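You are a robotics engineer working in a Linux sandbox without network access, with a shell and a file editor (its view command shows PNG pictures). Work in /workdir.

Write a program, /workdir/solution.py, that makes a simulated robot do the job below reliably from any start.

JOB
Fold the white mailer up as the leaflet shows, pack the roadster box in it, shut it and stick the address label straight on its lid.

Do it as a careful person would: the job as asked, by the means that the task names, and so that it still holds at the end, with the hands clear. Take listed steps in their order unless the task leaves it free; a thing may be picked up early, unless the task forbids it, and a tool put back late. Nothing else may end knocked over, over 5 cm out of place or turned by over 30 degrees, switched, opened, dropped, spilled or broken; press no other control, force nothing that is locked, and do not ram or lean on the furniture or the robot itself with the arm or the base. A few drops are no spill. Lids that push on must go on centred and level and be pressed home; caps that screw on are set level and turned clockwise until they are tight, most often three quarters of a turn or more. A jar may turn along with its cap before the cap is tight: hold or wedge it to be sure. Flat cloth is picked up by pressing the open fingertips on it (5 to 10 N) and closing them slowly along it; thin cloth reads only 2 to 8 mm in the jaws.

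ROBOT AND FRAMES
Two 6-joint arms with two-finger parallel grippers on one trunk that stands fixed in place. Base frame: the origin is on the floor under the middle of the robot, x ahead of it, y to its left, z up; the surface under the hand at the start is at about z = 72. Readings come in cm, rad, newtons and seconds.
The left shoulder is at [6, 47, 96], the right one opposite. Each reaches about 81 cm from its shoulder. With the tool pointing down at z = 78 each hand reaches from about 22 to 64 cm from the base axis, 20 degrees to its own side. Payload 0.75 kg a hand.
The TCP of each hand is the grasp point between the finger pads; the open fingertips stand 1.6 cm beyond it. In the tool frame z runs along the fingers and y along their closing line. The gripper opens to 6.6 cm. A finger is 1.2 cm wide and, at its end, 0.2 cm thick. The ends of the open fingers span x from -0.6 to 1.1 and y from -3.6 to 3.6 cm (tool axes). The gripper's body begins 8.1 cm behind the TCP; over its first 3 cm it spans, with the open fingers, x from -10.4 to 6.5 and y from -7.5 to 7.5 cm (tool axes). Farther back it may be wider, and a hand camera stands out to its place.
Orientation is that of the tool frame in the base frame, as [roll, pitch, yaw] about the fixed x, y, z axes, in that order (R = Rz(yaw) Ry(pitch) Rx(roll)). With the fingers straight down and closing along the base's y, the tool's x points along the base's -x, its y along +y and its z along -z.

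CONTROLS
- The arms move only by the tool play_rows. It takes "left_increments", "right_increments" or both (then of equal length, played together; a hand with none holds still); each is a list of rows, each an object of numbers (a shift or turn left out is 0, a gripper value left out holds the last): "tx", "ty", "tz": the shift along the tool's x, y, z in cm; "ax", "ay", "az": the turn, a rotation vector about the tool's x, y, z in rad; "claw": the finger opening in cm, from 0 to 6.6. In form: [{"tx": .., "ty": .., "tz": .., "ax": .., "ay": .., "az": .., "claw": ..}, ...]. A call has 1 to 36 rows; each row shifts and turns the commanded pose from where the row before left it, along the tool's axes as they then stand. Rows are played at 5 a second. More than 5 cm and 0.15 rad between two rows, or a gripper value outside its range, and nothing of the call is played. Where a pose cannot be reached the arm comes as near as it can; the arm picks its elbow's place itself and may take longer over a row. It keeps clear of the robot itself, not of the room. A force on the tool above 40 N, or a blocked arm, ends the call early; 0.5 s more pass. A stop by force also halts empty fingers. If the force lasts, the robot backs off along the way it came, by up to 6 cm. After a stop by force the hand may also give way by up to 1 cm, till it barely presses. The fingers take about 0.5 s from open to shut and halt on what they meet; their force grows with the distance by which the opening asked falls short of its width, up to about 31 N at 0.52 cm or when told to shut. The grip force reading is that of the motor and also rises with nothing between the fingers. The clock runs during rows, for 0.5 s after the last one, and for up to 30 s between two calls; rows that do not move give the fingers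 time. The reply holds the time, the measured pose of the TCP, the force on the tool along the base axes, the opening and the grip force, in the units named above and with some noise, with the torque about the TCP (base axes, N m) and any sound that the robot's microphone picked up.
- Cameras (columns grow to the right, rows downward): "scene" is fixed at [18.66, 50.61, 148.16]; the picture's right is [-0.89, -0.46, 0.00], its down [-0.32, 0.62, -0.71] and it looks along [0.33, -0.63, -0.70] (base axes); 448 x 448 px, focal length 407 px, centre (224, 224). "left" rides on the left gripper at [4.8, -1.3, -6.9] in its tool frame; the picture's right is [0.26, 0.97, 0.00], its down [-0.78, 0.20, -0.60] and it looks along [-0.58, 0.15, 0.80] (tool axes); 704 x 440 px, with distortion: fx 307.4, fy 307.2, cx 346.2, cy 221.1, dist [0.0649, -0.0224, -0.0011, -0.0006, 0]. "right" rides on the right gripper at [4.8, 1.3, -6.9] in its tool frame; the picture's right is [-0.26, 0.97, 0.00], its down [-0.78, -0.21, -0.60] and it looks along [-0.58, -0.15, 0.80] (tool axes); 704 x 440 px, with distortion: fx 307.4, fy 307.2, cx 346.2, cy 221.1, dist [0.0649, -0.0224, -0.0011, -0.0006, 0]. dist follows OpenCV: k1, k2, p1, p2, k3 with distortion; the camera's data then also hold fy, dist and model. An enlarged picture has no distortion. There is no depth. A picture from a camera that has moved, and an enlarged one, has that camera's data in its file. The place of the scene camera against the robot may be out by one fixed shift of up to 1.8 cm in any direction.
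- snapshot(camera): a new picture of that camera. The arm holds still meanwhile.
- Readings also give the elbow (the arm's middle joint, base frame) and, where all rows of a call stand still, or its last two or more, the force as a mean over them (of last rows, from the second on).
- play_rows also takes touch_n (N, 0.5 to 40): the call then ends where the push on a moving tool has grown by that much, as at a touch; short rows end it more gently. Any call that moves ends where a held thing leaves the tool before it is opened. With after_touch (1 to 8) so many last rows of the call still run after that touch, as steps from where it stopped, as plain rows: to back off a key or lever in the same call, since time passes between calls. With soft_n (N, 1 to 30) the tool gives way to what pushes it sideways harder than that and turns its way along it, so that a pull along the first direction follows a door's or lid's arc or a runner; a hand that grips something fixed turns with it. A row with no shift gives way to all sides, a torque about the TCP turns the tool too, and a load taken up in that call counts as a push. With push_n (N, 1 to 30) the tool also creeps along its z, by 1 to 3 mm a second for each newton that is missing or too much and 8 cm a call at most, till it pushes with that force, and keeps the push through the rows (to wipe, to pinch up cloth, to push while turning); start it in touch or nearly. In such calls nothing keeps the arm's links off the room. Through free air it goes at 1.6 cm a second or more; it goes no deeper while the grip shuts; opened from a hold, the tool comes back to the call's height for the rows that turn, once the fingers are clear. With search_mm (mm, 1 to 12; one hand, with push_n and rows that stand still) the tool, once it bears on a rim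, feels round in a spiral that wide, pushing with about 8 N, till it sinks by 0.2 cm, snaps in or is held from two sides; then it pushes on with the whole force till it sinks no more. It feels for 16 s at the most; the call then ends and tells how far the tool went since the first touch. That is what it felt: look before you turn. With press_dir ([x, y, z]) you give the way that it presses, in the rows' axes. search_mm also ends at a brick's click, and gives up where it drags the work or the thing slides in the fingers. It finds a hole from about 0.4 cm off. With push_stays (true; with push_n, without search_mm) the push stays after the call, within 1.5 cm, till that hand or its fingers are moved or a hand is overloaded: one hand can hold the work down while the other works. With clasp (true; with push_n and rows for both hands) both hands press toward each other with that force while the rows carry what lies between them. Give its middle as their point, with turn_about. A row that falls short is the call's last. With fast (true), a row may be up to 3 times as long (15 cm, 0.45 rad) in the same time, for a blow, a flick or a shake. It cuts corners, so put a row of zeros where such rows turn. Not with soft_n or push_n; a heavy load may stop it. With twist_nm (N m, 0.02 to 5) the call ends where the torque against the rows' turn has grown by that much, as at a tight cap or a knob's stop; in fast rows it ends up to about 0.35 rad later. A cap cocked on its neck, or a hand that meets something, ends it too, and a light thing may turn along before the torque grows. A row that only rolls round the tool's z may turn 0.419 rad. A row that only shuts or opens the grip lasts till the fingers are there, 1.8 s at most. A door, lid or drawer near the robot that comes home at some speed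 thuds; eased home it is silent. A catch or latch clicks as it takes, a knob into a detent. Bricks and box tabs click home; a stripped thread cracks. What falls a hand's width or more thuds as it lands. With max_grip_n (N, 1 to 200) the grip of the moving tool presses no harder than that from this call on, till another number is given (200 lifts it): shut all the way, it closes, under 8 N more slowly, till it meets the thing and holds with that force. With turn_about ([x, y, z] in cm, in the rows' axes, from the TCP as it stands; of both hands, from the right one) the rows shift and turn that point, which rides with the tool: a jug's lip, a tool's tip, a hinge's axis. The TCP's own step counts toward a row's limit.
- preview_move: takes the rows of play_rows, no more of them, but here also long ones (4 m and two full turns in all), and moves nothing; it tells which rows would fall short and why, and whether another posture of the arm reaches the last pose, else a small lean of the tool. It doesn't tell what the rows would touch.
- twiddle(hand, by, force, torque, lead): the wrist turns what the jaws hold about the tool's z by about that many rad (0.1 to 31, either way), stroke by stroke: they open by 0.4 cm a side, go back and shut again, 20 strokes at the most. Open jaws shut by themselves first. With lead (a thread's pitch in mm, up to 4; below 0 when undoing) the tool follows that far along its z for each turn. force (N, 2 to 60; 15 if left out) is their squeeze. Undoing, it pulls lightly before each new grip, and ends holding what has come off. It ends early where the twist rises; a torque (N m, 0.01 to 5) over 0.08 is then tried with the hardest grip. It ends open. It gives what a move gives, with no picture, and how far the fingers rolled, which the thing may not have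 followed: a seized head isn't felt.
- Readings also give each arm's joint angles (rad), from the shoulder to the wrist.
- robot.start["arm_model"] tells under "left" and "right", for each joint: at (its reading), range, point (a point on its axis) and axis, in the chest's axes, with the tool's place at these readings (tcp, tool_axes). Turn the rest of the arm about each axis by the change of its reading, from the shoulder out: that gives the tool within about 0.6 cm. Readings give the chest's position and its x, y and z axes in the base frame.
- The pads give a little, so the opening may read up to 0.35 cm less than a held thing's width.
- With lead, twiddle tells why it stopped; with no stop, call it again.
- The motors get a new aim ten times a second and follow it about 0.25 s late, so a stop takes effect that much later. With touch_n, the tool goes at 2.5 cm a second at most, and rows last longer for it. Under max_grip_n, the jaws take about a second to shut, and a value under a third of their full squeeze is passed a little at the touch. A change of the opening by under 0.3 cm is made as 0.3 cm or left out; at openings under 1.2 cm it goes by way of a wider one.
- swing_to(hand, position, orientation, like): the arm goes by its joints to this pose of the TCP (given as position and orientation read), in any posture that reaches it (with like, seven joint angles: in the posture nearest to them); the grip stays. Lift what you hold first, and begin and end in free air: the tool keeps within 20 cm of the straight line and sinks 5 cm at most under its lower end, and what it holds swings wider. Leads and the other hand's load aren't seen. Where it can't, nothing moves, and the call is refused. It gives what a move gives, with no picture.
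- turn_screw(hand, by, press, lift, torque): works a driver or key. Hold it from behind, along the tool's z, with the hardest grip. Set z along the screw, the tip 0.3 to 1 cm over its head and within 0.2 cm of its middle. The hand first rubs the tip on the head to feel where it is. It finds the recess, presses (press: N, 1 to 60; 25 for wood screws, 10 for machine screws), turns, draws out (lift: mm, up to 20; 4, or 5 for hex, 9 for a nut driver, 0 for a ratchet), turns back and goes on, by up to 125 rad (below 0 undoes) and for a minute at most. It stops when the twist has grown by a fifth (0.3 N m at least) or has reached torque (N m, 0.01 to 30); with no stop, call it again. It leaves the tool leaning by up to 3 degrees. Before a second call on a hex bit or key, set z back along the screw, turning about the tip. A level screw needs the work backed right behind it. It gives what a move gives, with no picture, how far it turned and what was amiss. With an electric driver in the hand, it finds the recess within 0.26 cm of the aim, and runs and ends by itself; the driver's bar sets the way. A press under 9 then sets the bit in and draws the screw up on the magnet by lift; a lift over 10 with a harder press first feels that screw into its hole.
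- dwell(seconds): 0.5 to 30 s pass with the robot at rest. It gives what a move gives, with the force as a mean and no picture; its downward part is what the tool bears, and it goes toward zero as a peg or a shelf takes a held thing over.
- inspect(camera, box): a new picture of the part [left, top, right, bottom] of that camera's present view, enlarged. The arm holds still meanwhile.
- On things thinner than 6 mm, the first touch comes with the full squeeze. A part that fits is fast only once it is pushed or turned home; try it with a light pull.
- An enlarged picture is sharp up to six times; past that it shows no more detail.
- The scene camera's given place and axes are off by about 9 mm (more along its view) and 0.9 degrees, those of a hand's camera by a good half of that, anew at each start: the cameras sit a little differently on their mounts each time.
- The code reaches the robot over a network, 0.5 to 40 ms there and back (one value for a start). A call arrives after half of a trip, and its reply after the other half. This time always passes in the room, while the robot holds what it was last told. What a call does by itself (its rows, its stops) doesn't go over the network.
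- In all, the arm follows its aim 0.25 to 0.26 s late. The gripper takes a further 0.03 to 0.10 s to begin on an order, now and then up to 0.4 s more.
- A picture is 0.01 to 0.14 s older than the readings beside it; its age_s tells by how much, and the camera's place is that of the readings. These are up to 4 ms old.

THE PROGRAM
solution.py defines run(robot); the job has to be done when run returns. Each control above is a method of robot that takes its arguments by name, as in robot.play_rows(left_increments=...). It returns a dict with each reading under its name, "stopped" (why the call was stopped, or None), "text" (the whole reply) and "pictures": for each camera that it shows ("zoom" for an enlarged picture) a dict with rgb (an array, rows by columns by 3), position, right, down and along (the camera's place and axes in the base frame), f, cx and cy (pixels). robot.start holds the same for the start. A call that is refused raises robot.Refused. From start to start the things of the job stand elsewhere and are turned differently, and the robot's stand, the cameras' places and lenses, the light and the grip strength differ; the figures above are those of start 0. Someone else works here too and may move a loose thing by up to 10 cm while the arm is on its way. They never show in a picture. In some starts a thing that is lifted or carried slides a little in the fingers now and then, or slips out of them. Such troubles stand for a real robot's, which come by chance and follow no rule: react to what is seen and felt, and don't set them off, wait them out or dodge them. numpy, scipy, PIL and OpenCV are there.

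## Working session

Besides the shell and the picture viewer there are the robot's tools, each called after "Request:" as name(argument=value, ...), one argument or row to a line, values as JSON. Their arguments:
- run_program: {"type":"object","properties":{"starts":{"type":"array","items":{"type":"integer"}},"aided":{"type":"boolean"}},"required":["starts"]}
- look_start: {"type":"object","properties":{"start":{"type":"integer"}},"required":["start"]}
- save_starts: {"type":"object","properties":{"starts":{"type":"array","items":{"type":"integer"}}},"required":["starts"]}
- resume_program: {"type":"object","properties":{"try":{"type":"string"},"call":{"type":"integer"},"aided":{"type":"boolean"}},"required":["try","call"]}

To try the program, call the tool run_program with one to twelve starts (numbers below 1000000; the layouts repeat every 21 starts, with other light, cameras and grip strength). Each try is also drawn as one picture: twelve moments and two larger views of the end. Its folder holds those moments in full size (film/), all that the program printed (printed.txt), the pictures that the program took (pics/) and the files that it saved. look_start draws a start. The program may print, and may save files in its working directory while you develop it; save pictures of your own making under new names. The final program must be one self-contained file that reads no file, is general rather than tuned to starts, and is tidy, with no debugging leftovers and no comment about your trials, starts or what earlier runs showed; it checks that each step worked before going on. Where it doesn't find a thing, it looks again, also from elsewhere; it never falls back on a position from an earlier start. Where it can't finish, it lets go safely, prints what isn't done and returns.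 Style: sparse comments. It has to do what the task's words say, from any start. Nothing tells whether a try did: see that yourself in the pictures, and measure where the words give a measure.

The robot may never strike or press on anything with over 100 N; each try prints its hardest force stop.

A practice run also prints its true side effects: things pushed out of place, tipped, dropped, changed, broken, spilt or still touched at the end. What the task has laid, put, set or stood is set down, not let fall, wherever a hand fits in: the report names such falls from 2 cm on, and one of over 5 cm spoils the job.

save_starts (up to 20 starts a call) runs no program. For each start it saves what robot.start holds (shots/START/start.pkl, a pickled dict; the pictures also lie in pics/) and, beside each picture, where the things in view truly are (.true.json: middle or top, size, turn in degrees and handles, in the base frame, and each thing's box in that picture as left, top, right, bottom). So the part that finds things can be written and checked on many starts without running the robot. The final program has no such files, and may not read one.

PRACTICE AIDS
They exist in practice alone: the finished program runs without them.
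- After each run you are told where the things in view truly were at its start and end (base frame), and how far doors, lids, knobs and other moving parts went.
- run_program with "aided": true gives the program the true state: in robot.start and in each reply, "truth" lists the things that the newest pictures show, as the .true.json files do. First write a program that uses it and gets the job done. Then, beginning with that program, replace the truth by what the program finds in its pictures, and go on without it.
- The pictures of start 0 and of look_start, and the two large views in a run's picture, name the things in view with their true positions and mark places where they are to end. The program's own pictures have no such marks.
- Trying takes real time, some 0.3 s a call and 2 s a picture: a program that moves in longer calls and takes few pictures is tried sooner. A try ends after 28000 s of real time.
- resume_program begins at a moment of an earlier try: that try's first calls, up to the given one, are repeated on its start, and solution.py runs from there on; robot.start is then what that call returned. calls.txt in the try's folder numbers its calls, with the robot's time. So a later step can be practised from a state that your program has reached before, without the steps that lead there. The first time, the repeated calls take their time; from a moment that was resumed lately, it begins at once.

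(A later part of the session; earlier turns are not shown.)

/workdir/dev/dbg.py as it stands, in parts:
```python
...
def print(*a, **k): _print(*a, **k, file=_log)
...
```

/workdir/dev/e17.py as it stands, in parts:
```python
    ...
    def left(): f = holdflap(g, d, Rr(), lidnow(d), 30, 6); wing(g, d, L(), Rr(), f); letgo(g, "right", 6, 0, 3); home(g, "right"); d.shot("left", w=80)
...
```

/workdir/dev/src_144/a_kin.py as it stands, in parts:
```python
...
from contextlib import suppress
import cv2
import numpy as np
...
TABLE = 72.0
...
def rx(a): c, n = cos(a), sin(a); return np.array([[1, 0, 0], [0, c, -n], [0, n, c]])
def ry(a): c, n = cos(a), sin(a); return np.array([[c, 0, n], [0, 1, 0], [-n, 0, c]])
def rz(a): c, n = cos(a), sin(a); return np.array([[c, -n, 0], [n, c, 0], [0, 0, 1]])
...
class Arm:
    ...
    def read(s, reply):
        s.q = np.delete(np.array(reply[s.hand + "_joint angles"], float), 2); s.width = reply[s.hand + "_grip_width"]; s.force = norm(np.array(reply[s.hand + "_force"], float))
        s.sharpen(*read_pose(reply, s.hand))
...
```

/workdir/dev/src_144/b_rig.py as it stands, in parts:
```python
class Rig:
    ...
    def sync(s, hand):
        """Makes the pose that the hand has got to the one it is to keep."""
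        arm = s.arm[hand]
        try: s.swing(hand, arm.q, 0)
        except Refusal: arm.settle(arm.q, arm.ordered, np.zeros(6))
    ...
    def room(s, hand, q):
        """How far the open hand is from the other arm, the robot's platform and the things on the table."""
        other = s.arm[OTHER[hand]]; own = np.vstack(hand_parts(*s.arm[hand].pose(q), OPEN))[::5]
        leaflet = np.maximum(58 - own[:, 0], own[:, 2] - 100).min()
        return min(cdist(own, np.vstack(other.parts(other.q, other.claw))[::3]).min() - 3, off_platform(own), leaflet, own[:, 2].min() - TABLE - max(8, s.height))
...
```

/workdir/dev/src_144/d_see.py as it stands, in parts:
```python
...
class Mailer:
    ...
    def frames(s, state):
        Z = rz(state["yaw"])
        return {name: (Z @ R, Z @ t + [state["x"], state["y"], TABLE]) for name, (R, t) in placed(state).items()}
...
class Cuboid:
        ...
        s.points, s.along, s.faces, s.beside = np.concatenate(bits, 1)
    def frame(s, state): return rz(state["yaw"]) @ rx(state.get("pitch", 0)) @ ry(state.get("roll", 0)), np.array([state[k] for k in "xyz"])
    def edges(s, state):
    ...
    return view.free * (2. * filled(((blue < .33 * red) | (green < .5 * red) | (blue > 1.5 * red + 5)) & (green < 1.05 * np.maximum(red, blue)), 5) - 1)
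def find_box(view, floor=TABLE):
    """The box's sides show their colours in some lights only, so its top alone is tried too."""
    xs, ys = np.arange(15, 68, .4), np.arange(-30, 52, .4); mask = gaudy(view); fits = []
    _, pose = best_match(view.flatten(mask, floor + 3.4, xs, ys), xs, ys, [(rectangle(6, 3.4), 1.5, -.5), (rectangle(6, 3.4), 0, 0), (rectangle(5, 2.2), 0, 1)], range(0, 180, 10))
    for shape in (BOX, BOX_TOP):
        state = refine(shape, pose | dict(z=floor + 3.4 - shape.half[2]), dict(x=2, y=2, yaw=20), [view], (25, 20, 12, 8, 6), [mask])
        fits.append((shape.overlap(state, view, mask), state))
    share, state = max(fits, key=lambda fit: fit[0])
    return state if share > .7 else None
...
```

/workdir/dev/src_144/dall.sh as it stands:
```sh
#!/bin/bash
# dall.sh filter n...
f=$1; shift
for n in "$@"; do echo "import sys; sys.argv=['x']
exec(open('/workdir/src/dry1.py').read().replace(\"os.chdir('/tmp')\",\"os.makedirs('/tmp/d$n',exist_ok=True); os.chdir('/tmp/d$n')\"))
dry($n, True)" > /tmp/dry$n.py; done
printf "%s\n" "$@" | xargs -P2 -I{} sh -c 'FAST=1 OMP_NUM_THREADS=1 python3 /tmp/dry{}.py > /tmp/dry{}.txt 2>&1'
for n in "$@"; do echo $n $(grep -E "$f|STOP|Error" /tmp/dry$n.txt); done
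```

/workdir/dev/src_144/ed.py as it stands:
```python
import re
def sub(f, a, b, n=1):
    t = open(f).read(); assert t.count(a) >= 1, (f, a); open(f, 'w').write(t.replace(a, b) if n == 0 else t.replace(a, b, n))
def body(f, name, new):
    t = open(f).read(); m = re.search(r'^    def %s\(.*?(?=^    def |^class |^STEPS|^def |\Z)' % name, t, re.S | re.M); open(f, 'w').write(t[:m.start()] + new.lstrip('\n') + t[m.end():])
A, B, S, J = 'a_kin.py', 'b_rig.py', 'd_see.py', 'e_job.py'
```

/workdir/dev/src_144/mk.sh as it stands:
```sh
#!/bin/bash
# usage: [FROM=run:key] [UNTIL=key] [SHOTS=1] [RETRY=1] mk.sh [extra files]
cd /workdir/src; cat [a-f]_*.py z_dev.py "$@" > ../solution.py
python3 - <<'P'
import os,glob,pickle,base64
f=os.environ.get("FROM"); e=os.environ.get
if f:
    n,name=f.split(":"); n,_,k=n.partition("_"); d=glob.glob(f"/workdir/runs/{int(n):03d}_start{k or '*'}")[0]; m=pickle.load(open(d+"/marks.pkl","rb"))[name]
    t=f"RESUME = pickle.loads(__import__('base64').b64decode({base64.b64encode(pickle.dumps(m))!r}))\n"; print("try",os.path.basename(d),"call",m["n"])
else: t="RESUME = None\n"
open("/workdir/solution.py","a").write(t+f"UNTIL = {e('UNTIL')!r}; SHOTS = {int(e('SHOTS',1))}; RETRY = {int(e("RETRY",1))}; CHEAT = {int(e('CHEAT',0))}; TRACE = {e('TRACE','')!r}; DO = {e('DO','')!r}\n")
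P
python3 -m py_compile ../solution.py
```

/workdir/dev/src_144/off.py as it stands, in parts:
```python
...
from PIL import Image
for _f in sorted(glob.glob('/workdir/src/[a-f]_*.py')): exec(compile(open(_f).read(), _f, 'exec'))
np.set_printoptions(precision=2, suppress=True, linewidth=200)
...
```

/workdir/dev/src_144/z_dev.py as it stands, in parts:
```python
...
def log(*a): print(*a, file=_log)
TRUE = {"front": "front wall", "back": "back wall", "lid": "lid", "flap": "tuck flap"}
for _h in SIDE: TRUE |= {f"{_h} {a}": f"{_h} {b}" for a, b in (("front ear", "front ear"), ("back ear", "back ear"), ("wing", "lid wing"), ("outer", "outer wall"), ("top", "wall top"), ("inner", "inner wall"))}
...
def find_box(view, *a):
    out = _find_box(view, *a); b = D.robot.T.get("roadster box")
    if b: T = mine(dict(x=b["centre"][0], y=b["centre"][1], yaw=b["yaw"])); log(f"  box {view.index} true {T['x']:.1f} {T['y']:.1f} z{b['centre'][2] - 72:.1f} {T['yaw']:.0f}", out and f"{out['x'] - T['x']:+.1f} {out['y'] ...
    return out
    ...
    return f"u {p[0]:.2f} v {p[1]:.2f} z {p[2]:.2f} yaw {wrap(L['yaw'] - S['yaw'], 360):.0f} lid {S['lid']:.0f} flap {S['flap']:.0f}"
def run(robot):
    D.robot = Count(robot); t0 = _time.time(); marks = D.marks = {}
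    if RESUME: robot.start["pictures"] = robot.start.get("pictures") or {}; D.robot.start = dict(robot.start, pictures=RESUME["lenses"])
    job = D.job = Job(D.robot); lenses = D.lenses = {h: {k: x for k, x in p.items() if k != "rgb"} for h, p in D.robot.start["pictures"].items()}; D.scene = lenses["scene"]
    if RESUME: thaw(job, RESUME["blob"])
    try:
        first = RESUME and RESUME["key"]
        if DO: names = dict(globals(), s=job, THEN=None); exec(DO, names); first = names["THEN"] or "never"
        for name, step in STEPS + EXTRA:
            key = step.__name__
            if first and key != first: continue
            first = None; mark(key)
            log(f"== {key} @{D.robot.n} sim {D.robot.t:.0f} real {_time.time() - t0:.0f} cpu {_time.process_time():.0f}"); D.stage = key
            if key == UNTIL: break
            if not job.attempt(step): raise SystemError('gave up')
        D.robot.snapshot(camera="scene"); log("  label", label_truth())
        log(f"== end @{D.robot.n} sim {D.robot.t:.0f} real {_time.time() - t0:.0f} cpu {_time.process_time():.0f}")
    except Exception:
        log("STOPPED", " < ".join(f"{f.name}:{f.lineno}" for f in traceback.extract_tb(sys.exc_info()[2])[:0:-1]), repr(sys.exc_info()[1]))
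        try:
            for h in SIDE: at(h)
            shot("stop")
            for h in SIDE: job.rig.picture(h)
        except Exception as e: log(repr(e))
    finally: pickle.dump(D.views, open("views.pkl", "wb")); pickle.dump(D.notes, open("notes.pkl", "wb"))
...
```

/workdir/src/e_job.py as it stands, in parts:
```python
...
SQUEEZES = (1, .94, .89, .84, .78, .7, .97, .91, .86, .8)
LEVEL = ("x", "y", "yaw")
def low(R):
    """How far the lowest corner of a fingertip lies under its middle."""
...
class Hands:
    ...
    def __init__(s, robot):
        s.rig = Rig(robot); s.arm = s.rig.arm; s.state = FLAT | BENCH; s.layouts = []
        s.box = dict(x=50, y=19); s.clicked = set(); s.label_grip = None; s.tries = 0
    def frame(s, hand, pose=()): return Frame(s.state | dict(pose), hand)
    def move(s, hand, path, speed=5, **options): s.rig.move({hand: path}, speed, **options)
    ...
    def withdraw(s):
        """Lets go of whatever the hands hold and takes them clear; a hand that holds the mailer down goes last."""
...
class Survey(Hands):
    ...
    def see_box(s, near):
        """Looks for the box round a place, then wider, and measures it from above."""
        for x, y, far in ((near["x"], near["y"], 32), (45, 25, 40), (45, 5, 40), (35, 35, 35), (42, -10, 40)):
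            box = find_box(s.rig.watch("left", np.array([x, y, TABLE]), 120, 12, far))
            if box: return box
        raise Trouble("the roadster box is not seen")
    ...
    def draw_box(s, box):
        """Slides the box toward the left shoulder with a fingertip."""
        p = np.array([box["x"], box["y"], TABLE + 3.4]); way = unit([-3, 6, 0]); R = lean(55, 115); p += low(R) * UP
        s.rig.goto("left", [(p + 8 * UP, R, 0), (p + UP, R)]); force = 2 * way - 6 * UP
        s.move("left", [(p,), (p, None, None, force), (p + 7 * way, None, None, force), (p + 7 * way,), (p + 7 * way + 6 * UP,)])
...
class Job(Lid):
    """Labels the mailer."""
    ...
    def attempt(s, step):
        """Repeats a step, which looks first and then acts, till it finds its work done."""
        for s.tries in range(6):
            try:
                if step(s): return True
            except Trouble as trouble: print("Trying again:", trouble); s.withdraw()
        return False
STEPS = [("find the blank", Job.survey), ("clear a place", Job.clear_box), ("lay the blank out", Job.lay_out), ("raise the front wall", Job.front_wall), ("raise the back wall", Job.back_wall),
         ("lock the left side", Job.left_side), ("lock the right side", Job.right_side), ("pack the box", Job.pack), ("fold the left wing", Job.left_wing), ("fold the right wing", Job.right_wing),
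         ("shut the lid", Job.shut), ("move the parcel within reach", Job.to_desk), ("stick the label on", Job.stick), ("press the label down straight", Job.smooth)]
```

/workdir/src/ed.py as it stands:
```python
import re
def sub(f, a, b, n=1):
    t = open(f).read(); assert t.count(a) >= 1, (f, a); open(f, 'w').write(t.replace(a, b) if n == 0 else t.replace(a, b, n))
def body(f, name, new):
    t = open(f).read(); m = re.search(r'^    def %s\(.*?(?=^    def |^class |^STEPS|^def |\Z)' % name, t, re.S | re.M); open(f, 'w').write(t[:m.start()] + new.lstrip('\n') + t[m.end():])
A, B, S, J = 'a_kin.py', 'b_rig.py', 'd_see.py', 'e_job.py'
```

```bash
cd /workdir/src; cat > /tmp/e.py <<'E'
exec(open('ed.py').read())
sub(J, 's.box = dict(x=50, y=19); s.clicked', 's.box = None; s.clicked')
sub(J, '''        """Looks for the box round a place, then wider, and measures it from above."""
        for x, y, far in ((near["x"], near["y"], 32), (45, 25, 40), (45, 5, 40), (35, 35, 35), (42, -10, 40)):''', '''        """Looks for the box where it was last seen, then over the table."""
        places = [(near["x"], near["y"], 32)] if near else []
        for x, y, far in places + [(50, 19, 32), (45, 25, 40), (45, 5, 40), (35, 35, 35), (42, -10, 40)]:''')
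sub(J, '''            except Trouble as trouble: print("Trying again:", trouble); s.withdraw()
        return False
''', '''            except (Trouble, ValueError, IndexError) as trouble: print("Trying again:", trouble); s.withdraw()
        return False
    def give_up(s):
        """Lets go of everything; a label that is still held is first lowered to the table."""
        if s.label_grip is not None:
            with suppress(Trouble): s.rig.sync("right"); s.move("right", [s.frame("right")([19, -3, z], s.label_grip) for z in (16, 1.5)], 8)
        s.label_grip = None; s.withdraw()
''')
open(J, 'a').write('''def run(robot):
    job = Job(robot)
    for done, (_, step) in enumerate(STEPS):
        if not job.attempt(step):
            job.give_up(); print("Not done:", "; ".join(name for name, _ in STEPS[done:]))
            return
''')
E
python3 /tmp/e.py; tail -n 12 e_job.py | cut -c1-150
cat > build.py <<'E'
import ast, glob, io, re, sys, tokenize
WIDTH = 120
src = "".join(open(f).read() for f in sorted(glob.glob('/workdir/src/[a-f]_*.py')))
tree = ast.parse(src)
for cls in [n for n in tree.body if isinstance(n, ast.ClassDef)]:
    for n in ast.walk(cls):
        if isinstance(n, ast.Name) and n.id == 's': n.id = 'self'
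        if isinstance(n, ast.arg) and n.arg == 's': n.arg = 'self'
assert not [n.lineno for n in ast.walk(tree) if isinstance(n, ast.Name) and n.id == 's']
def marks(text):
    """(start, end, string, depth) of each token; an f-string counts as one."""
    out = []; depth = 0; nest = 0
    try:
        for t in tokenize.generate_tokens(io.StringIO("(" + text).readline):
            a, b = t.start[1] - 1, t.end[1] - 1
            if a < 0 or not t.string.strip() and t.type != tokenize.FSTRING_MIDDLE: continue
            if t.type == tokenize.FSTRING_START:
                nest += 1
                if nest == 1: first = a
            elif t.type == tokenize.FSTRING_END:
                nest -= 1
                if not nest: out.append((first, b, text[first:b], depth))
            elif not nest:
                if t.string in ")]}": depth -= 1
                out.append((a, b, t.string, depth))
                if t.string in "([{": depth += 1
    except tokenize.TokenError: pass
    return out
def pieces(text):
    T = [t for t in marks(text) if t[3] == 0]; cuts = []; inlambda = False
    words = [t[2] for t in T]
    if "for" in words:
        k = words.index("for"); cuts = [t[0] for t in T[k:] if t[2] in ("for", "if")]
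    else:
        for t in T:
            if t[2] == "lambda": inlambda = True
            if t[2] == ":": inlambda = False
            if t[2] == "," and not inlambda and t[1] < len(text): cuts.append(t[1])
        for level in (("if", "else"), ("or",), ("and",), ("<", ">", "<=", ">=", "=="), ("|",), ("&",), ("+", "-"), ("*", "/", "@")):
            if not cuts: cuts = [t[0] for t in T if t[2] in level and t[0] and text[t[0] - 1] == " " and text[t[1]] == " "]
    return [text[a:b].strip() for a, b in zip([0] + cuts, cuts + [len(text)])]
def inside(text, ind):
    if len(text) + ind <= WIDTH: return [" " * ind + text]
    parts = pieces(text)
    if len(parts) == 1: return bracket(text, ind)
    small = max(map(len, parts)) < 36 and parts[0].endswith(","); lines = []
    for part in parts:
        if small and lines and len(lines[-1]) + 1 + len(part) <= WIDTH: lines[-1] += " " + part
        else: lines += inside(part, ind)
    return lines
def bracket(text, ind):
    T = marks(text); pairs = [(a, next(b for b in T[k + 1:] if b[3] == 0)) for k, a in enumerate(T) if a[3] == 0 and a[2] in "([{"]
    pairs = [(a, b) for a, b in pairs if a[1] + ind <= WIDTH and len(text) - b[0] + ind <= WIDTH]
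    if not pairs: print("too long:", text); return [" " * ind + text]
    a, b = max(pairs, key=lambda p: p[1][0] - p[0][1])
    return [" " * ind + text[:a[1]]] + inside(text[a[1]:b[0]], ind + 4) + [" " * ind + text[b[0]:]]
def bare(text):
    """Drops the brackets that ast.unparse puts round a whole tuple."""
    T = [t for t in marks(text) if t[3] == 0]
    k = max([i for i, t in enumerate(T) if t[2] in ("=", "return", "yield")], default=None)
    if k is not None and len(T) == k + 3 and T[k + 1][2] == "(" and T[k + 2][1] == len(text) and not text.endswith(",)"):
        body = text[T[k + 1][1]:-1]
        if isinstance(ast.parse("(" + body + ")", mode="eval").body, ast.Tuple) and body: return text[:T[k + 1][0]] + body
    return text
def requote(text):
    for a, b, s, _ in marks(text)[::-1]:
        m = re.fullmatch(r"(f?)'([^\"']*)'", s)
        if m: text = text[:a] + (f'r"{m[2].replace(chr(92) * 2, chr(92))}"' if chr(92) in s else f'{m[1]}"{m[2]}"') + text[b:]
    return text
def statement(text, ind):
    text = requote(text)
    if len(bare(text)) + ind <= WIDTH: return [" " * ind + bare(text)]
    T = [t for t in marks(text) if t[3] == 0]; heads = [t for t in T if t[2] in ("=", "+=", "return")] or [t for t in T[:1] if t[2] in ("if", "elif")]
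    if heads:
        colon = ":" * text.endswith(":"); rest = text[heads[-1][1] + 1:len(text) - len(colon)]
        if len(pieces(rest)) > 1: return [" " * ind + text[:heads[-1][1]] + " ("] + inside(rest, ind + 4) + [" " * ind + ")" + colon]
    return bracket(text, ind)
out = []; doc = False; last_top = ""
for line in ast.unparse(tree).split("\n"):
    text = line.strip(); ind = len(line) - len(line.lstrip())
    if doc or text.startswith('"""'):
        if not doc and text.endswith('"""') and len(text) > 3 and len(line) > WIDTH: print("long docstring:", text)
        doc ^= text.count('"""') % 2 == 1; out.append(line); continue
    if not text: continue
    heading = text.startswith(("'#", '"#')); define = text.startswith(("def ", "class "))
    if ind == 0:
        kind = "heading" if heading else "def" if define else "import" if text.startswith(("import", "from")) else "plain"
        if heading or kind == "def" and last_top != "heading" or last_top == "def": out += ["", ""]
        elif last_top == "heading": out += [""] * (1 + (kind == "def"))
        elif text in ("import re", "import cv2"): out.append("")
        last_top = kind
    elif define and not out[-1].rstrip().endswith(":"): out.append("")
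    elif not define and out and any(ind == d for d in open_defs[1:] if d) : out.append("")
    if ind == 0: open_defs = []
    open_defs = [d for d in open_defs if d < ind] + [ind] * define
    out += ["# " + ast.literal_eval(text)[1:]] if heading else statement(text, ind)
final = "\n".join(out) + "\n"
tree.body = [n for n in tree.body if not (isinstance(n, ast.Expr) and isinstance(n.value, ast.Constant) and n.value.value.startswith("#"))]
assert ast.dump(ast.parse(final)) == ast.dump(tree)
names = re.findall(r"\w+", final)
for n in ast.walk(tree):
    for name in [n.name] if isinstance(n, (ast.FunctionDef, ast.ClassDef)) else [n.id] if isinstance(n, ast.Name) and isinstance(n.ctx, ast.Store) else [n.arg] if isinstance(n, ast.arg) else []:
        if names.count(name) < 2: print("unused:", name)
open(sys.argv[1], "w").write(final); print(len(out), "lines")
E
python3 build.py /workdir/dev/final.py; sed -n '1,60p' /workdir/dev/final.py; grep -n "def tuck" -A 75 /workdir/dev/final.py
```

```text
        if s.label_grip is not None:
            with suppress(Trouble): s.rig.sync("right"); s.move("right", [s.frame("right")([19, -3, z], s.label_grip) for z in (16, 1.5)], 8)
        s.label_grip = None; s.withdraw()
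STEPS = [("find the blank", Job.survey), ("clear a place", Job.clear_box), ("lay the blank out", Job.lay_out), ("raise the front wall", Job.front_wall
         ("lock the left side", Job.left_side), ("lock the right side", Job.right_side), ("pack the box", Job.pack), ("fold the left wing", Job.left_w
         ("shut the lid", Job.shut), ("move the parcel within reach", Job.to_desk), ("stick the label on", Job.stick), ("press the label down straight
def run(robot):
    job = Job(robot)
    for done, (_, step) in enumerate(STEPS):
        if not job.attempt(step):
            job.give_up(); print("Not done:", "; ".join(name for name, _ in STEPS[done:]))
            return
long docstring: """The commands that make a soft arm follow these steps and press with their forces, and its state after them."""
long docstring: """Turns waypoints given in a thing's axes for the right hand into waypoints for either hand, mirrored for the left."""
long docstring: """The length of the shape's edges that the pictures bear out, less what they don't, and the whole length in view."""
long docstring: """Fits the named parts of a state to the edges nearby, or to the borders of masks; doubts tells how far off each may be."""
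long docstring: """Moves the view's camera to where it sees the flat blank as it does; gives that place in the blank's axes, or None."""
long docstring: """The best way to hold the box, as tool axes in its own, for carrying it through these poses; None if there is none."""Traceback (most recent call last):
  File "/workdir/src/build.py", line 96, in <module>
    out += ["# " + ast.literal_eval(text)[1:]] if heading else statement(text, ind)
                                                               ~~~~~~~~~^^^^^^^^^^^
  File "/workdir/src/build.py", line 77, in statement
    return bracket(text, ind)
  File "/workdir/src/build.py", line 56, in bracket
    return [" " * ind + text[:a[1]]] + inside(text[a[1]:b[0]], ind + 4) + [" " * ind + text[b[0]:]]
                                       ~~~~~~^^^^^^^^^^^^^^^^^^^^^^^^^^
  File "/workdir/src/build.py", line 49, in inside
    else: lines += inside(part, ind)
                   ~~~~~~^^^^^^^^^^^
  File "/workdir/src/build.py", line 49, in inside
    else: lines += inside(part, ind)
                   ~~~~~~^^^^^^^^^^^
  File "/workdir/src/build.py", line 49, in inside
    else: lines += inside(part, ind)
                   ~~~~~~^^^^^^^^^^^
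  [Previous line repeated 990 more times]
  File "/workdir/src/build.py", line 44, in inside
    parts = pieces(text)
  File "/workdir/src/build.py", line 30, in pieces
    T = [t for t in marks(text) if t[3] == 0]; cuts = []; inlambda = False
                    ~~~~~^^^^^^
  File "/workdir/src/build.py", line 14, in marks
    for t in tokenize.generate_tokens(io.StringIO("(" + text).readline):
             ~~~~~~~~~~~~~~~~~~~~~~~~^^^^^^^^^^^^^^^^^^^^^^^^^^^^^^^^^^
    return _generate_tokens_from_c_tokenizer(readline, extra_tokens=True)
RecursionError: maximum recursion depth exceeded
sed: can't read /workdir/dev/final.py: No such file or directory
grep: /workdir/dev/final.py: No such file or directory
```

```bash
cd /workdir/src; cat > /tmp/e.py <<'E'
exec(open('ed.py').read())
sub('build.py', 'for a, b in zip([0] + cuts, cuts + [len(text)])]', 'for a, b in zip([0] + cuts, cuts + [len(text)]) if b > a]')
sub(B, 'The commands that make a soft arm follow these steps and press with their forces, and its state after them.', 'The commands that make a soft arm follow these steps with their forces, and its state after them.')
sub('c_card.py', "Turns waypoints given in a thing's axes for the right hand into waypoints for either hand, mirrored for the left.", "Turns waypoints from a thing's axes into the robot's; for the left hand they are mirrored.")
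sub(S, "The length of the shape's edges that the pictures bear out, less what they don't, and the whole length in view.", "The length of edges that the pictures bear out, less what they don't, and the whole length in view.")
sub(S, "Fits the named parts of a state to the edges nearby, or to the borders of masks; doubts tells how far off each may be.", "Fits a state to the edges nearby, or to the borders of masks; doubts tells how far off each part may be.")
sub(S, "Moves the view's camera to where it sees the flat blank as it does; gives that place in the blank's axes, or None.", "Works out the camera's place in the flat blank's axes from the picture; None if the blank isn't there.")
sub(J, "The best way to hold the box, as tool axes in its own, for carrying it through these poses; None if there is none.", "The best tool axes, in the box's own, for carrying it through these poses; None if there are none.")
E
python3 /tmp/e.py; python3 build.py /workdir/dev/final.py; sed -n '1,50p' /workdir/dev/final.py; grep -n "def tuck" -A 75 /workdir/dev/final.py
```

```text
long docstring: """Lowers the lid while the front finger curls the flap in behind the front wall; the right hand backs the tray."""
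long docstring: """Pinches the label's free end and lifts it off; the hand is swivelled about its closing line where the arm needs room."""
unused: __call__
unused: LEVEL
2359 lines
"""Folds a mailer from its flat blank, packs the roadster box in it, shuts it and labels it.

Lengths are in cm, forces in N, joint angles in rad and all other angles in degrees.
"""

import re
from contextlib import suppress

import cv2
import numpy as np
from scipy.ndimage import map_coordinates
from scipy.optimize import least_squares, minimize
from scipy.spatial.distance import cdist
from scipy.spatial.transform import Rotation


# Geometry

U, V, UP = np.eye(3)
ZERO = np.zeros(3)
TABLE = 72.0


def cos(a):
    return np.cos(np.radians(a))


def sin(a):
    return np.sin(np.radians(a))


def rx(a):
    c, n = cos(a), sin(a)
    return np.array([[1, 0, 0], [0, c, -n], [0, n, c]])


def ry(a):
    c, n = cos(a), sin(a)
    return np.array([[c, 0, n], [0, 1, 0], [-n, 0, c]])


def rz(a):
    c, n = cos(a), sin(a)
    return np.array([[c, -n, 0], [n, c, 0], [0, 0, 1]])


def rot(vector):
    return cv2.Rodrigues(np.array(vector, float))[0]


2126:    def tuck(self, stop):
2127-        """Lowers the lid while the front finger curls the flap in behind the front wall; the right hand backs the tray."""
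2128-        m = self.frame("left")
2129-        arm = self.arm["left"]
2130-
2131-        def axes(lid):
2132-            return placed(self.state | dict(lid=lid))["lid"]
2133-
2134-        def at(lid, flap, inward=0, down=0, wider=0, out=0):
2135-            by = np.interp(lid, [-8, 15, 25, 60], [24, 14, 14, 22])
2136-            R = tool(slant(by, -90), U)
2137-            across = rx(by)[:, 1]
2138-            Q, t = axes(lid)
2139-            tip = spot(self.state | dict(lid=lid, flap=flap), "flap", -2, 23.4)
2140-            opening = min(5, (t - tip) @ Q[:, 2] / (Q[:, 2] @ across)) + wider
2141-            push = Q @ [0, -inward, down]
2142-            shove = max(0, push[1] + 0.3 * push[2]) * np.array([-0.17, 1, 0])
2143-            return (
2144-                m(tip + across * opening / 2 - out * R[:, 2], R, opening, push + shove * U), (*stop, None, m.R @ -shove)
2145-            )
2146-
2147-        lid, flap = self.state["lid"], self.state["flap"]
2148-        steps = (0, 62, 2, 0, 1.2), (20, 78, 5, 1, 0.8), (32, 96, 7, 2, 0.3), (42, 111, 7.5, 3)
2149-        inward = 7.5
2150-        path = [at(lid, flap, 0, 0, 1.5)] + [at(max(min(lid + 10, 52), a), *more) for a, *more in steps]
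2151-        self.rig.goto("left", [at(lid, flap - 12, 0, 0, 1.5, 2)[0]], then=[own for own, _ in path + [at(77, 112)]])
2152-        for pair in path:
2153-            self.both("left", [pair])
2154-        for lid, flap, *more in ((52, 118, 3), (61, 118, 3, -0.3), (68, 117, 4, -0.6), (74, 113, 5, -0.7)):
2155-            short = m.R.T @ (arm.pose()[0] - arm.goal[0]) - m.R.T @ (self.arm["right"].pose()[0] - stop[0]) * V
2156-            inward = np.clip(inward + 2 * short @ axes(lid)[0][:, 1], 4, 12)
2157-            self.both("left", [at(lid, flap, inward, *more)])
2158-
2159-    def press_home(self, stop):
2160-        """Opens the fingers and presses the lid down with the rear one."""
2161-        m = self.frame("left")
2162-        arm = self.arm["left"]
2163-        hinge = np.array([0, 5.26, 4.95])
2164-        u, v, z = m.local(tip_at(*arm.pose(), arm.width, -m.R[:, 1])) - hinge
2165-        now = np.degrees(np.arctan2(-v, z))
2166-        far = np.hypot(v, z)
2167-
2168-        def at(lid, by, opening, down, least=5.5):
2169-            R = tool(slant(by, -90), U)
2170-            Q = rx(lid)
2171-            return m(tip_at(Q @ [u, 0, max(far, least)] + hinge, R, opening, V), R, opening, -down * Q[:, 1]), stop
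2172-
2173-        self.both("left", [at(now, 12, min(OPEN, arm.claw + 0.6), 5, 0), at(now + 1, 6, OPEN, 6)], 2)
2174-        self.both("left", [at(84, 6, OPEN, 9), at(90, 6, OPEN, 14), at(90, 6, OPEN, 22)], 3, wait=3)
2175-
2176-    def shut(self):
2177-        self.see_lid("left", others=[dict(lid=0, flap=50), dict(lid=50, flap=44), dict(lid=91.4, flap=88)])
2178-        if self.state["lid"] > 88 - self.tries:
2179-            return True
2180-        if self.strayed():
2181-            return False
2182-        if self.state["lid"] > 70:
2183-            dab = self.dab({}, 0, -3.5, lean(35, 0), 18)
2184-            p, R, *_ = dab[0]
2185-            self.rig.goto("left", [(p + 6 * UP, R, 0)], then=dab)
2186-            self.move("left", dab, 4, wait=3)
2187-            self.lift_off("left")
2188-        else:
2189-            m = self.frame("right")
2190-            R = lean(55, 30)
2191-            p = np.array([4.5, 5.65, 2.8])
2192-            self.rig.home("left")
2193-            self.rig.goto("right", [m(p + [3, 4, 5], R, 0), m(p + 1.5 * V, R), m(p, R)], 8)
2194-            stop = self.arm["right"].goal
2195-            self.tuck(stop)
2196-            self.press_home(stop)
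2197-            self.rig.leave("left", 4, 3)
2198-            self.rig.leave("right", 6, 4)
2199-            self.rig.home("right")
2200-        self.state.update(lid=91, flap=88)
2201-
```

```bash
cd /workdir/src; cat > /tmp/e.py <<'E'
exec(open('ed.py').read())
sub(J, 'LEVEL = ("x", "y", "yaw")\n', '')
sub('z_dev.py', 'TRUE = {"front"', 'LEVEL = ("x", "y", "yaw")\nTRUE = {"front"')
sub(A, 'least_squares, minimize', 'least_squares')
sub(S, 'rz(state["yaw"]) @ rx(state.get("pitch", 0)) @ ry(state.get("roll", 0))', 'rz(state["yaw"])')
sub(S, 'def find_box(view, floor=TABLE):', 'def find_box(view):'); sub(S, 'floor + 3.4', 'TABLE + 3.4', 0)
sub(J, "Lowers the lid while the front finger curls the flap in behind the front wall; the right hand backs the tray.", "Lowers the lid and curls the flap in behind the front wall, while the right hand backs the tray.")
sub(J, "Pinches the label's free end and lifts it off; the hand is swivelled about its closing line where the arm needs room.", "Pinches the label's free end and lifts it off, with the hand swivelled where the arm needs room.")
E
python3 /tmp/e.py; python3 build.py /workdir/dev/final.py; TRACE=tuck,bend_flap ./mk.sh; ./dall.sh TROUBLE 1 3
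```

```text
unused: __call__
2356 lines
1
3
```

```bash
cd /workdir; ls; head -c 600 solution.py; wc -l solution.py; tail -30 solution.py
```

```text
__pycache__
dev
pics
runs
shots
solution.py
src
start0
v
"""Folds a mailer from its flat blank, packs the roadster box in it, shuts it and labels it.

Lengths are in cm, forces in N, joint angles in rad and all other angles in degrees.
"""
import re
from contextlib import suppress
import cv2
import numpy as np
from scipy.ndimage import map_coordinates
from scipy.optimize import least_squares
from scipy.spatial.distance import cdist
from scipy.spatial.transform import Rotation

"#Geometry"
U, V, UP = np.eye(3)
ZERO = np.zeros(3)
TABLE = 72.0
def cos(a): return np.cos(np.radians(a))
def sin(a): return np.sin(np.radians(a))
def rx(a): c, n = cos(a), si1289 solution.py
    L = T["address label"]; S = true_state(True); p = Frame(S, "right").local(np.array(L["centre"], float))
    return f"u {p[0]:.2f} v {p[1]:.2f} z {p[2]:.2f} yaw {wrap(L['yaw'] - S['yaw'], 360):.0f} lid {S['lid']:.0f} flap {S['flap']:.0f}"
def run(robot):
    D.robot = Count(robot); t0 = _time.time(); marks = D.marks = {}
    if RESUME: robot.start["pictures"] = robot.start.get("pictures") or {}; D.robot.start = dict(robot.start, pictures=RESUME["lenses"])
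    job = D.job = Job(D.robot); lenses = D.lenses = {h: {k: x for k, x in p.items() if k != "rgb"} for h, p in D.robot.start["pictures"].items()}; D.scene = lenses["scene"]
    if RESUME: thaw(job, RESUME["blob"])
    try:
        first = RESUME and RESUME["key"]
        if DO: names = dict(globals(), s=job, THEN=None); exec(DO, names); first = names["THEN"] or "never"
        for name, step in STEPS + EXTRA:
            key = step.__name__
            if first and key != first: continue
            first = None; mark(key)
            log(f"== {key} @{D.robot.n} sim {D.robot.t:.0f} real {_time.time() - t0:.0f} cpu {_time.process_time():.0f}"); D.stage = key
            if key == UNTIL: break
            if not job.attempt(step): raise SystemError('gave up')
        D.robot.snapshot(camera="scene"); log("  label", label_truth())
        log(f"== end @{D.robot.n} sim {D.robot.t:.0f} real {_time.time() - t0:.0f} cpu {_time.process_time():.0f}")
    except Exception:
        log("STOPPED", " < ".join(f"{f.name}:{f.lineno}" for f in traceback.extract_tb(sys.exc_info()[2])[:0:-1]), repr(sys.exc_info()[1]))
        try:
            for h in SIDE: at(h)
            shot("stop")
            for h in SIDE: job.rig.picture(h)
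        except Exception as e: log(repr(e))
    finally: pickle.dump(D.views, open("views.pkl", "wb")); pickle.dump(D.notes, open("notes.pkl", "wb"))
EXTRA = []
RESUME = None
UNTIL = None; SHOTS = 1; RETRY = 1; CHEAT = 0; TRACE = 'tuck,bend_flap'; DO = ''
```

Request:
run_program(
  starts=[22,24,29,33,34,35,36,37,31,27,38,25],
  aided=true,
)

```text
start 22: the program ran to its end; ended at 1175 s after 810 calls; force stops 0; side effects: none; picture: runs/154_start22/film.png
truly, at the start (base frame, cm): white mailer middle [32.9, -14.3, 72.1], turned -121.0 degrees; roadster box middle [53.3, 19.5, 73.7], turned 170.0 degrees; white mailer inside top [33.3, -14.5, 72.3], turned -121.0 degrees; address label middle [55.3, -39.5, 79.5], turned -72.0 degrees; white mailer left front ear middle [32.0, -1.3, 72.1], turned to -0.0 degrees (shut 90.0, open 0.0); white mailer left inner wall middle [41.5, -0.1, 72.1], turned to 0.0 degrees (shut 90.0, open 0.0); white mailer left wall top middle [40.1, -2.4, 72.1], turned to 0.0 degrees (shut 90.0, open 0.0); white mailer left outer wall middle [38.7, -4.7, 72.1], turned to -0.0 degrees (shut 90.0, open 0.0); white mailer left back ear middle [44.9, -9.0, 72.1], turned to 0.0 degrees (shut 90.0, open 0.0); white mailer front wall middle [26.4, -10.4, 72.1], turned to 0.0 degrees (shut 90.0, open 0.0); white mailer right lid wing middle [41.1, -30.3, 72.1], turned to 0.0 degrees (shut 90.0, open 0.0); white mailer right back ear middle [33.8, -27.4, 72.1], turned to 0.0 degrees (shut 90.0, open 0.0); label feeder middle [59.4, -38.1, 75.7], turned -72.0 degrees; white mailer back wall middle [39.5, -18.3, 72.1], turned to -0.0 degrees (shut 90.0, open 0.0); white mailer left lid wing middle [50.9, -14.2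, 72.1], turned to 0.0 degrees (shut 90.0, open 0.0); white mailer tuck flap middle [52.0, -25.9, 72.1], turned to 0.0 degrees (shut 90.0, open 0.0)
truly, at the end (base frame, cm): white mailer middle [39.9, -1.0, 72.1], turned -91.0 degrees; white mailer inside top [40.3, -1.0, 72.3], turned -91.0 degrees; address label middle [40.2, -3.1, 76.9], turned -91.0 degrees; white mailer right wall top middle [39.8, -9.5, 77.0], turned to 80.5 degrees (shut 90.0, open 0.0); white mailer right outer wall middle [39.8, -9.9, 74.6], turned to 89.5 degrees (shut 90.0, open 0.0); white mailer left wall top middle [40.0, 7.5, 77.0], turned to 81.0 degrees (shut 90.0, open 0.0); white mailer right inner wall middle [39.8, -9.2, 74.7], turned to 98.5 degrees (shut 90.0, open 0.0); white mailer right lid wing middle [39.9, -8.8, 75.0], turned to 88.7 degrees (shut 90.0, open 0.0); white mailer left outer wall middle [40.0, 7.8, 74.6], turned to 89.5 degrees (shut 90.0, open 0.0); label feeder middle [59.4, -38.1, 75.7], turned -72.0 degrees; white mailer left inner wall middle [40.0, 7.1, 74.7], turned to 98.0 degrees (shut 90.0, open 0.0); white mailer left lid wing middle [40.0, 6.7, 75.0], turned to 88.7 degrees (shut 90.0, open 0.0); white mailer front wall middle [34.7, -1.0, 74.5], turned to 89.4 degrees (shut 90.0, open 0.0); white mailer tuck flap middle [35.0, -1.0, 74.4], turned to 88.0 degrees (shut 90.0, open 0.0); white mailer lid middle [40.0, -1.0, 76.7], turned to 91.5 degrees (shut 90.0, open 0.0)
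truly, parts that move: white mailer left front ear turns from 90 (shut) to 0 (open) degrees: -0 at the start, -30.9 to 134.7 on the way, 89.4 at the end; white mailer left inner wall turns from 90 (shut) to 0 (open) degrees: 0 at the start, 0 to 110.4 on the way, 98 at the end; white mailer left wall top turns from 90 (shut) to 0 (open) degrees: 0 at the start, 0 to 98.3 on the way, 81 at the end; white mailer left outer wall turns from 90 (shut) to 0 (open) degrees: -0 at the start, -0 to 90.6 on the way, 89.5 at the end; white mailer left back ear turns from 90 (shut) to 0 (open) degrees: 0 at the start, -5.8 to 140.8 on the way, 89.5 at the end; white mailer front wall turns from 90 (shut) to 0 (open) degrees: 0 at the start, 0 to 148.9 on the way, 89.4 at the end; white mailer right lid wing turns from 90 (shut) to 0 (open) degrees: 0 at the start, 0 to 165 on the way, 88.7 at the end; white mailer right back ear turns from 90 (shut) to 0 (open) degrees: 0 at the start, -1.4 to 142.7 on the way, 89.5 at the end

start 24: the program ran to its end; ended at 1196 s after 839 calls; force stops 0; side effects: none; picture: runs/154_start24/film.png
truly, at the start (base frame, cm): white mailer middle [37.0, -5.6, 72.1], turned -107.0 degrees; roadster box middle [53.1, 20.5, 73.7], turned -110.0 degrees; white mailer inside top [37.4, -5.7, 72.3], turned -107.0 degrees; address label middle [51.1, -35.5, 79.5], turned -67.0 degrees; white mailer left front ear middle [33.0, 6.9, 72.1], turned to -0.0 degrees (shut 90.0, open 0.0); white mailer left outer wall middle [40.3, 5.1, 72.1], turned to -0.0 degrees (shut 90.0, open 0.0); white mailer left wall top middle [41.1, 7.7, 72.1], turned to 0.0 degrees (shut 90.0, open 0.0); white mailer left inner wall middle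 [41.9, 10.3, 72.1], turned to 0.0 degrees (shut 90.0, open 0.0); white mailer front wall middle [29.7, -3.4, 72.1], turned to 0.0 degrees (shut 90.0, open 0.0); white mailer left back ear middle [47.3, 2.4, 72.1], turned to 0.0 degrees (shut 90.0, open 0.0); white mailer right outer wall middle [33.7, -16.4, 72.1], turned to -0.0 degrees (shut 90.0, open 0.0); white mailer right wall top middle [32.9, -19.0, 72.1], turned to 0.0 degrees (shut 90.0, open 0.0); white mailer right inner wall middle [32.1, -21.6, 72.1], turned to 0.0 degrees (shut 90.0, open 0.0); white mailer right front ear middle [26.6, -13.7, 72.1], turned to -0.0 degrees (shut 90.0, open 0.0); white mailer right back ear middle [41.0, -18.1, 72.1], turned to 0.0 degrees (shut 90.0, open 0.0); white mailer back wall middle [44.3, -7.9, 72.1], turned to -0.0 degrees (shut 90.0, open 0.0)
truly, at the end (base frame, cm): white mailer middle [35.1, 6.0, 72.1], turned -86.0 degrees; roadster box middle [38.0, 5.8, 74.0], turned -86.0 degrees; address label middle [51.1, -35.5, 79.5], turned -67.0 degrees; white mailer left lid wing middle [35.9, 13.8, 80.8], turned to 90.4 degrees (shut 90.0, open 0.0); white mailer left wall top middle [34.5, 14.5, 77.0], turned to 85.7 degrees (shut 90.0, open 0.0); white mailer left outer wall middle [34.5, 14.8, 74.6], turned to 89.4 degrees (shut 90.0, open 0.0); white mailer left inner wall middle [34.5, 14.1, 74.6], turned to 93.4 degrees (shut 90.0, open 0.0); label feeder middle [55.0, -33.8, 75.7], turned -67.0 degrees; white mailer lid middle [38.0, 6.2, 81.5], turned to 27.0 degrees (shut 90.0, open 0.0); white mailer front wall middle [29.8, 5.6, 74.5], turned to 89.8 degrees (shut 90.0, open 0.0); white mailer back wall middle [40.3, 6.4, 74.6], turned to 90.0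 degrees (shut 90.0, open 0.0); white mailer right outer wall middle [35.7, -2.8, 74.6], turned to 89.5 degrees (shut 90.0, open 0.0)
truly, parts that move: white mailer left front ear turns from 90 (shut) to 0 (open) degrees: -0 at the start, -30.7 to 132.6 on the way, 89.4 at the end; white mailer left outer wall turns from 90 (shut) to 0 (open) degrees: -0 at the start, -0.1 to 90.5 on the way, 89.4 at the end; white mailer left wall top turns from 90 (shut) to 0 (open) degrees: 0 at the start, 0 to 98.7 on the way, 85.7 at the end; white mailer left inner wall turns from 90 (shut) to 0 (open) degrees: 0 at the start, 0 to 108.7 on the way, 93.4 at the end; white mailer front wall turns from 90 (shut) to 0 (open) degrees: 0 at the start, 0 to 149.1 on the way, 89.8 at the end; white mailer left back ear turns from 90 (shut) to 0 (open) degrees: 0 at the start, -6.4 to 140 on the way, 89.4 at the end; white mailer right outer wall turns from 90 (shut) to 0 (open) degrees: -0 at the start, -0 to 90.6 on the way, 89.5 at the end; white mailer right wall top turns from 90 (shut) to 0 (open) degrees: 0 at the start, 0 to 99 on the way, 80.6 at the end
Trying again: the mailer is not seen as it should be
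Trying again: the mailer is not seen as it should be
Trying again: the mailer is not seen as it should be
Trying again: the mailer is not seen as it should be

start 29: the program ran to its end; ended at 1017 s after 706 calls; force stops 0; side effects: none; picture: runs/154_start29/film.png
truly, at the start (base frame, cm): white mailer middle [37.9, -1.5, 72.1], turned -85.0 degrees; roadster box middle [53.6, 31.9, 73.7], turned 41.0 degrees; white mailer inside top [38.3, -1.5, 72.3], turned -85.0 degrees; address label middle [52.9, -34.6, 79.5], turned -79.0 degrees; white mailer right inner wall middle [39.4, -18.1, 72.1], turned to 0.0 degrees (shut 90.0, open 0.0); white mailer right wall top middle [39.1, -15.4, 72.1], turned to 0.0 degrees (shut 90.0, open 0.0); white mailer right outer wall middle [38.9, -12.7, 72.1], turned to -0.0 degrees (shut 90.0, open 0.0); white mailer right front ear middle [31.3, -12.9, 72.1], turned to -0.0 degrees (shut 90.0, open 0.0); white mailer left wall top middle [36.6, 12.4, 72.1], turned to 0.0 degrees (shut 90.0, open 0.0); white mailer left inner wall middle [36.4, 15.1, 72.1], turned to 0.0 degrees (shut 90.0, open 0.0); white mailer left outer wall middle [36.9, 9.7, 72.1], turned to -0.0 degrees (shut 90.0, open 0.0); white mailer left front ear middle [29.4, 8.5, 72.1], turned to -0.0 degrees (shut 90.0, open 0.0); white mailer right back ear middle [46.3, -11.5, 72.1], turned to 0.0 degrees (shut 90.0, open 0.0); white mailer left back ear middle [44.4, 9.9, 72.1], turned to 0.0 degrees (shut 90.0, open 0.0); white mailer front wall middle [30.3, -2.2, 72.1], turned to 0.0 degrees (shut 90.0, open 0.0); white mailer right lid wing middle [53.9, -9.5, 72.1], turned to 0.0 degrees (shut 90.0, open 0.0)
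truly, at the end (base frame, cm): white mailer middle [40.2, -0.3, 72.1], turned -91.0 degrees; white mailer inside top [40.6, -0.3, 72.3], turned -91.0 degrees; address label middle [40.8, -2.7, 76.9], turned -91.0 degrees; label feeder middle [57.1, -33.7, 75.7], turned -79.0 degrees; white mailer right wall top middle [40.0, -8.9, 77.0], turned to 83.3 degrees (shut 90.0, open 0.0); white mailer left wall top middle [40.3, 8.2, 77.0], turned to 83.1 degrees (shut 90.0, open 0.0); white mailer right outer wall middle [40.0, -9.2, 74.6], turned to 89.4 degrees (shut 90.0, open 0.0); white mailer left outer wall middle [40.3, 8.5, 74.6], turned to 89.4 degrees (shut 90.0, open 0.0); white mailer right inner wall middle [40.0, -8.5, 74.7], turned to 95.8 degrees (shut 90.0, open 0.0); white mailer right lid wing middle [40.0, -8.0, 75.0], turned to 90.6 degrees (shut 90.0, open 0.0); white mailer left inner wall middle [40.3, 7.8, 74.7], turned to 96.0 degrees (shut 90.0, open 0.0); white mailer left lid wing middle [40.3, 7.4, 75.0], turned to 90.6 degrees (shut 90.0, open 0.0); red price sign middle [34.0, -75.0, 73.7], turned -90.0 degrees; white mailer front wall middle [34.9, -0.2, 74.5], turned to 89.4 degrees (shut 90.0, open 0.0); white mailer tuck flap middle [35.2, -0.3, 74.4], turned to 88.0 degrees (shut 90.0, open 0.0); white mailer lid middle [40.2, -0.3, 76.7], turned to 91.5 degrees (shut 90.0, open 0.0)
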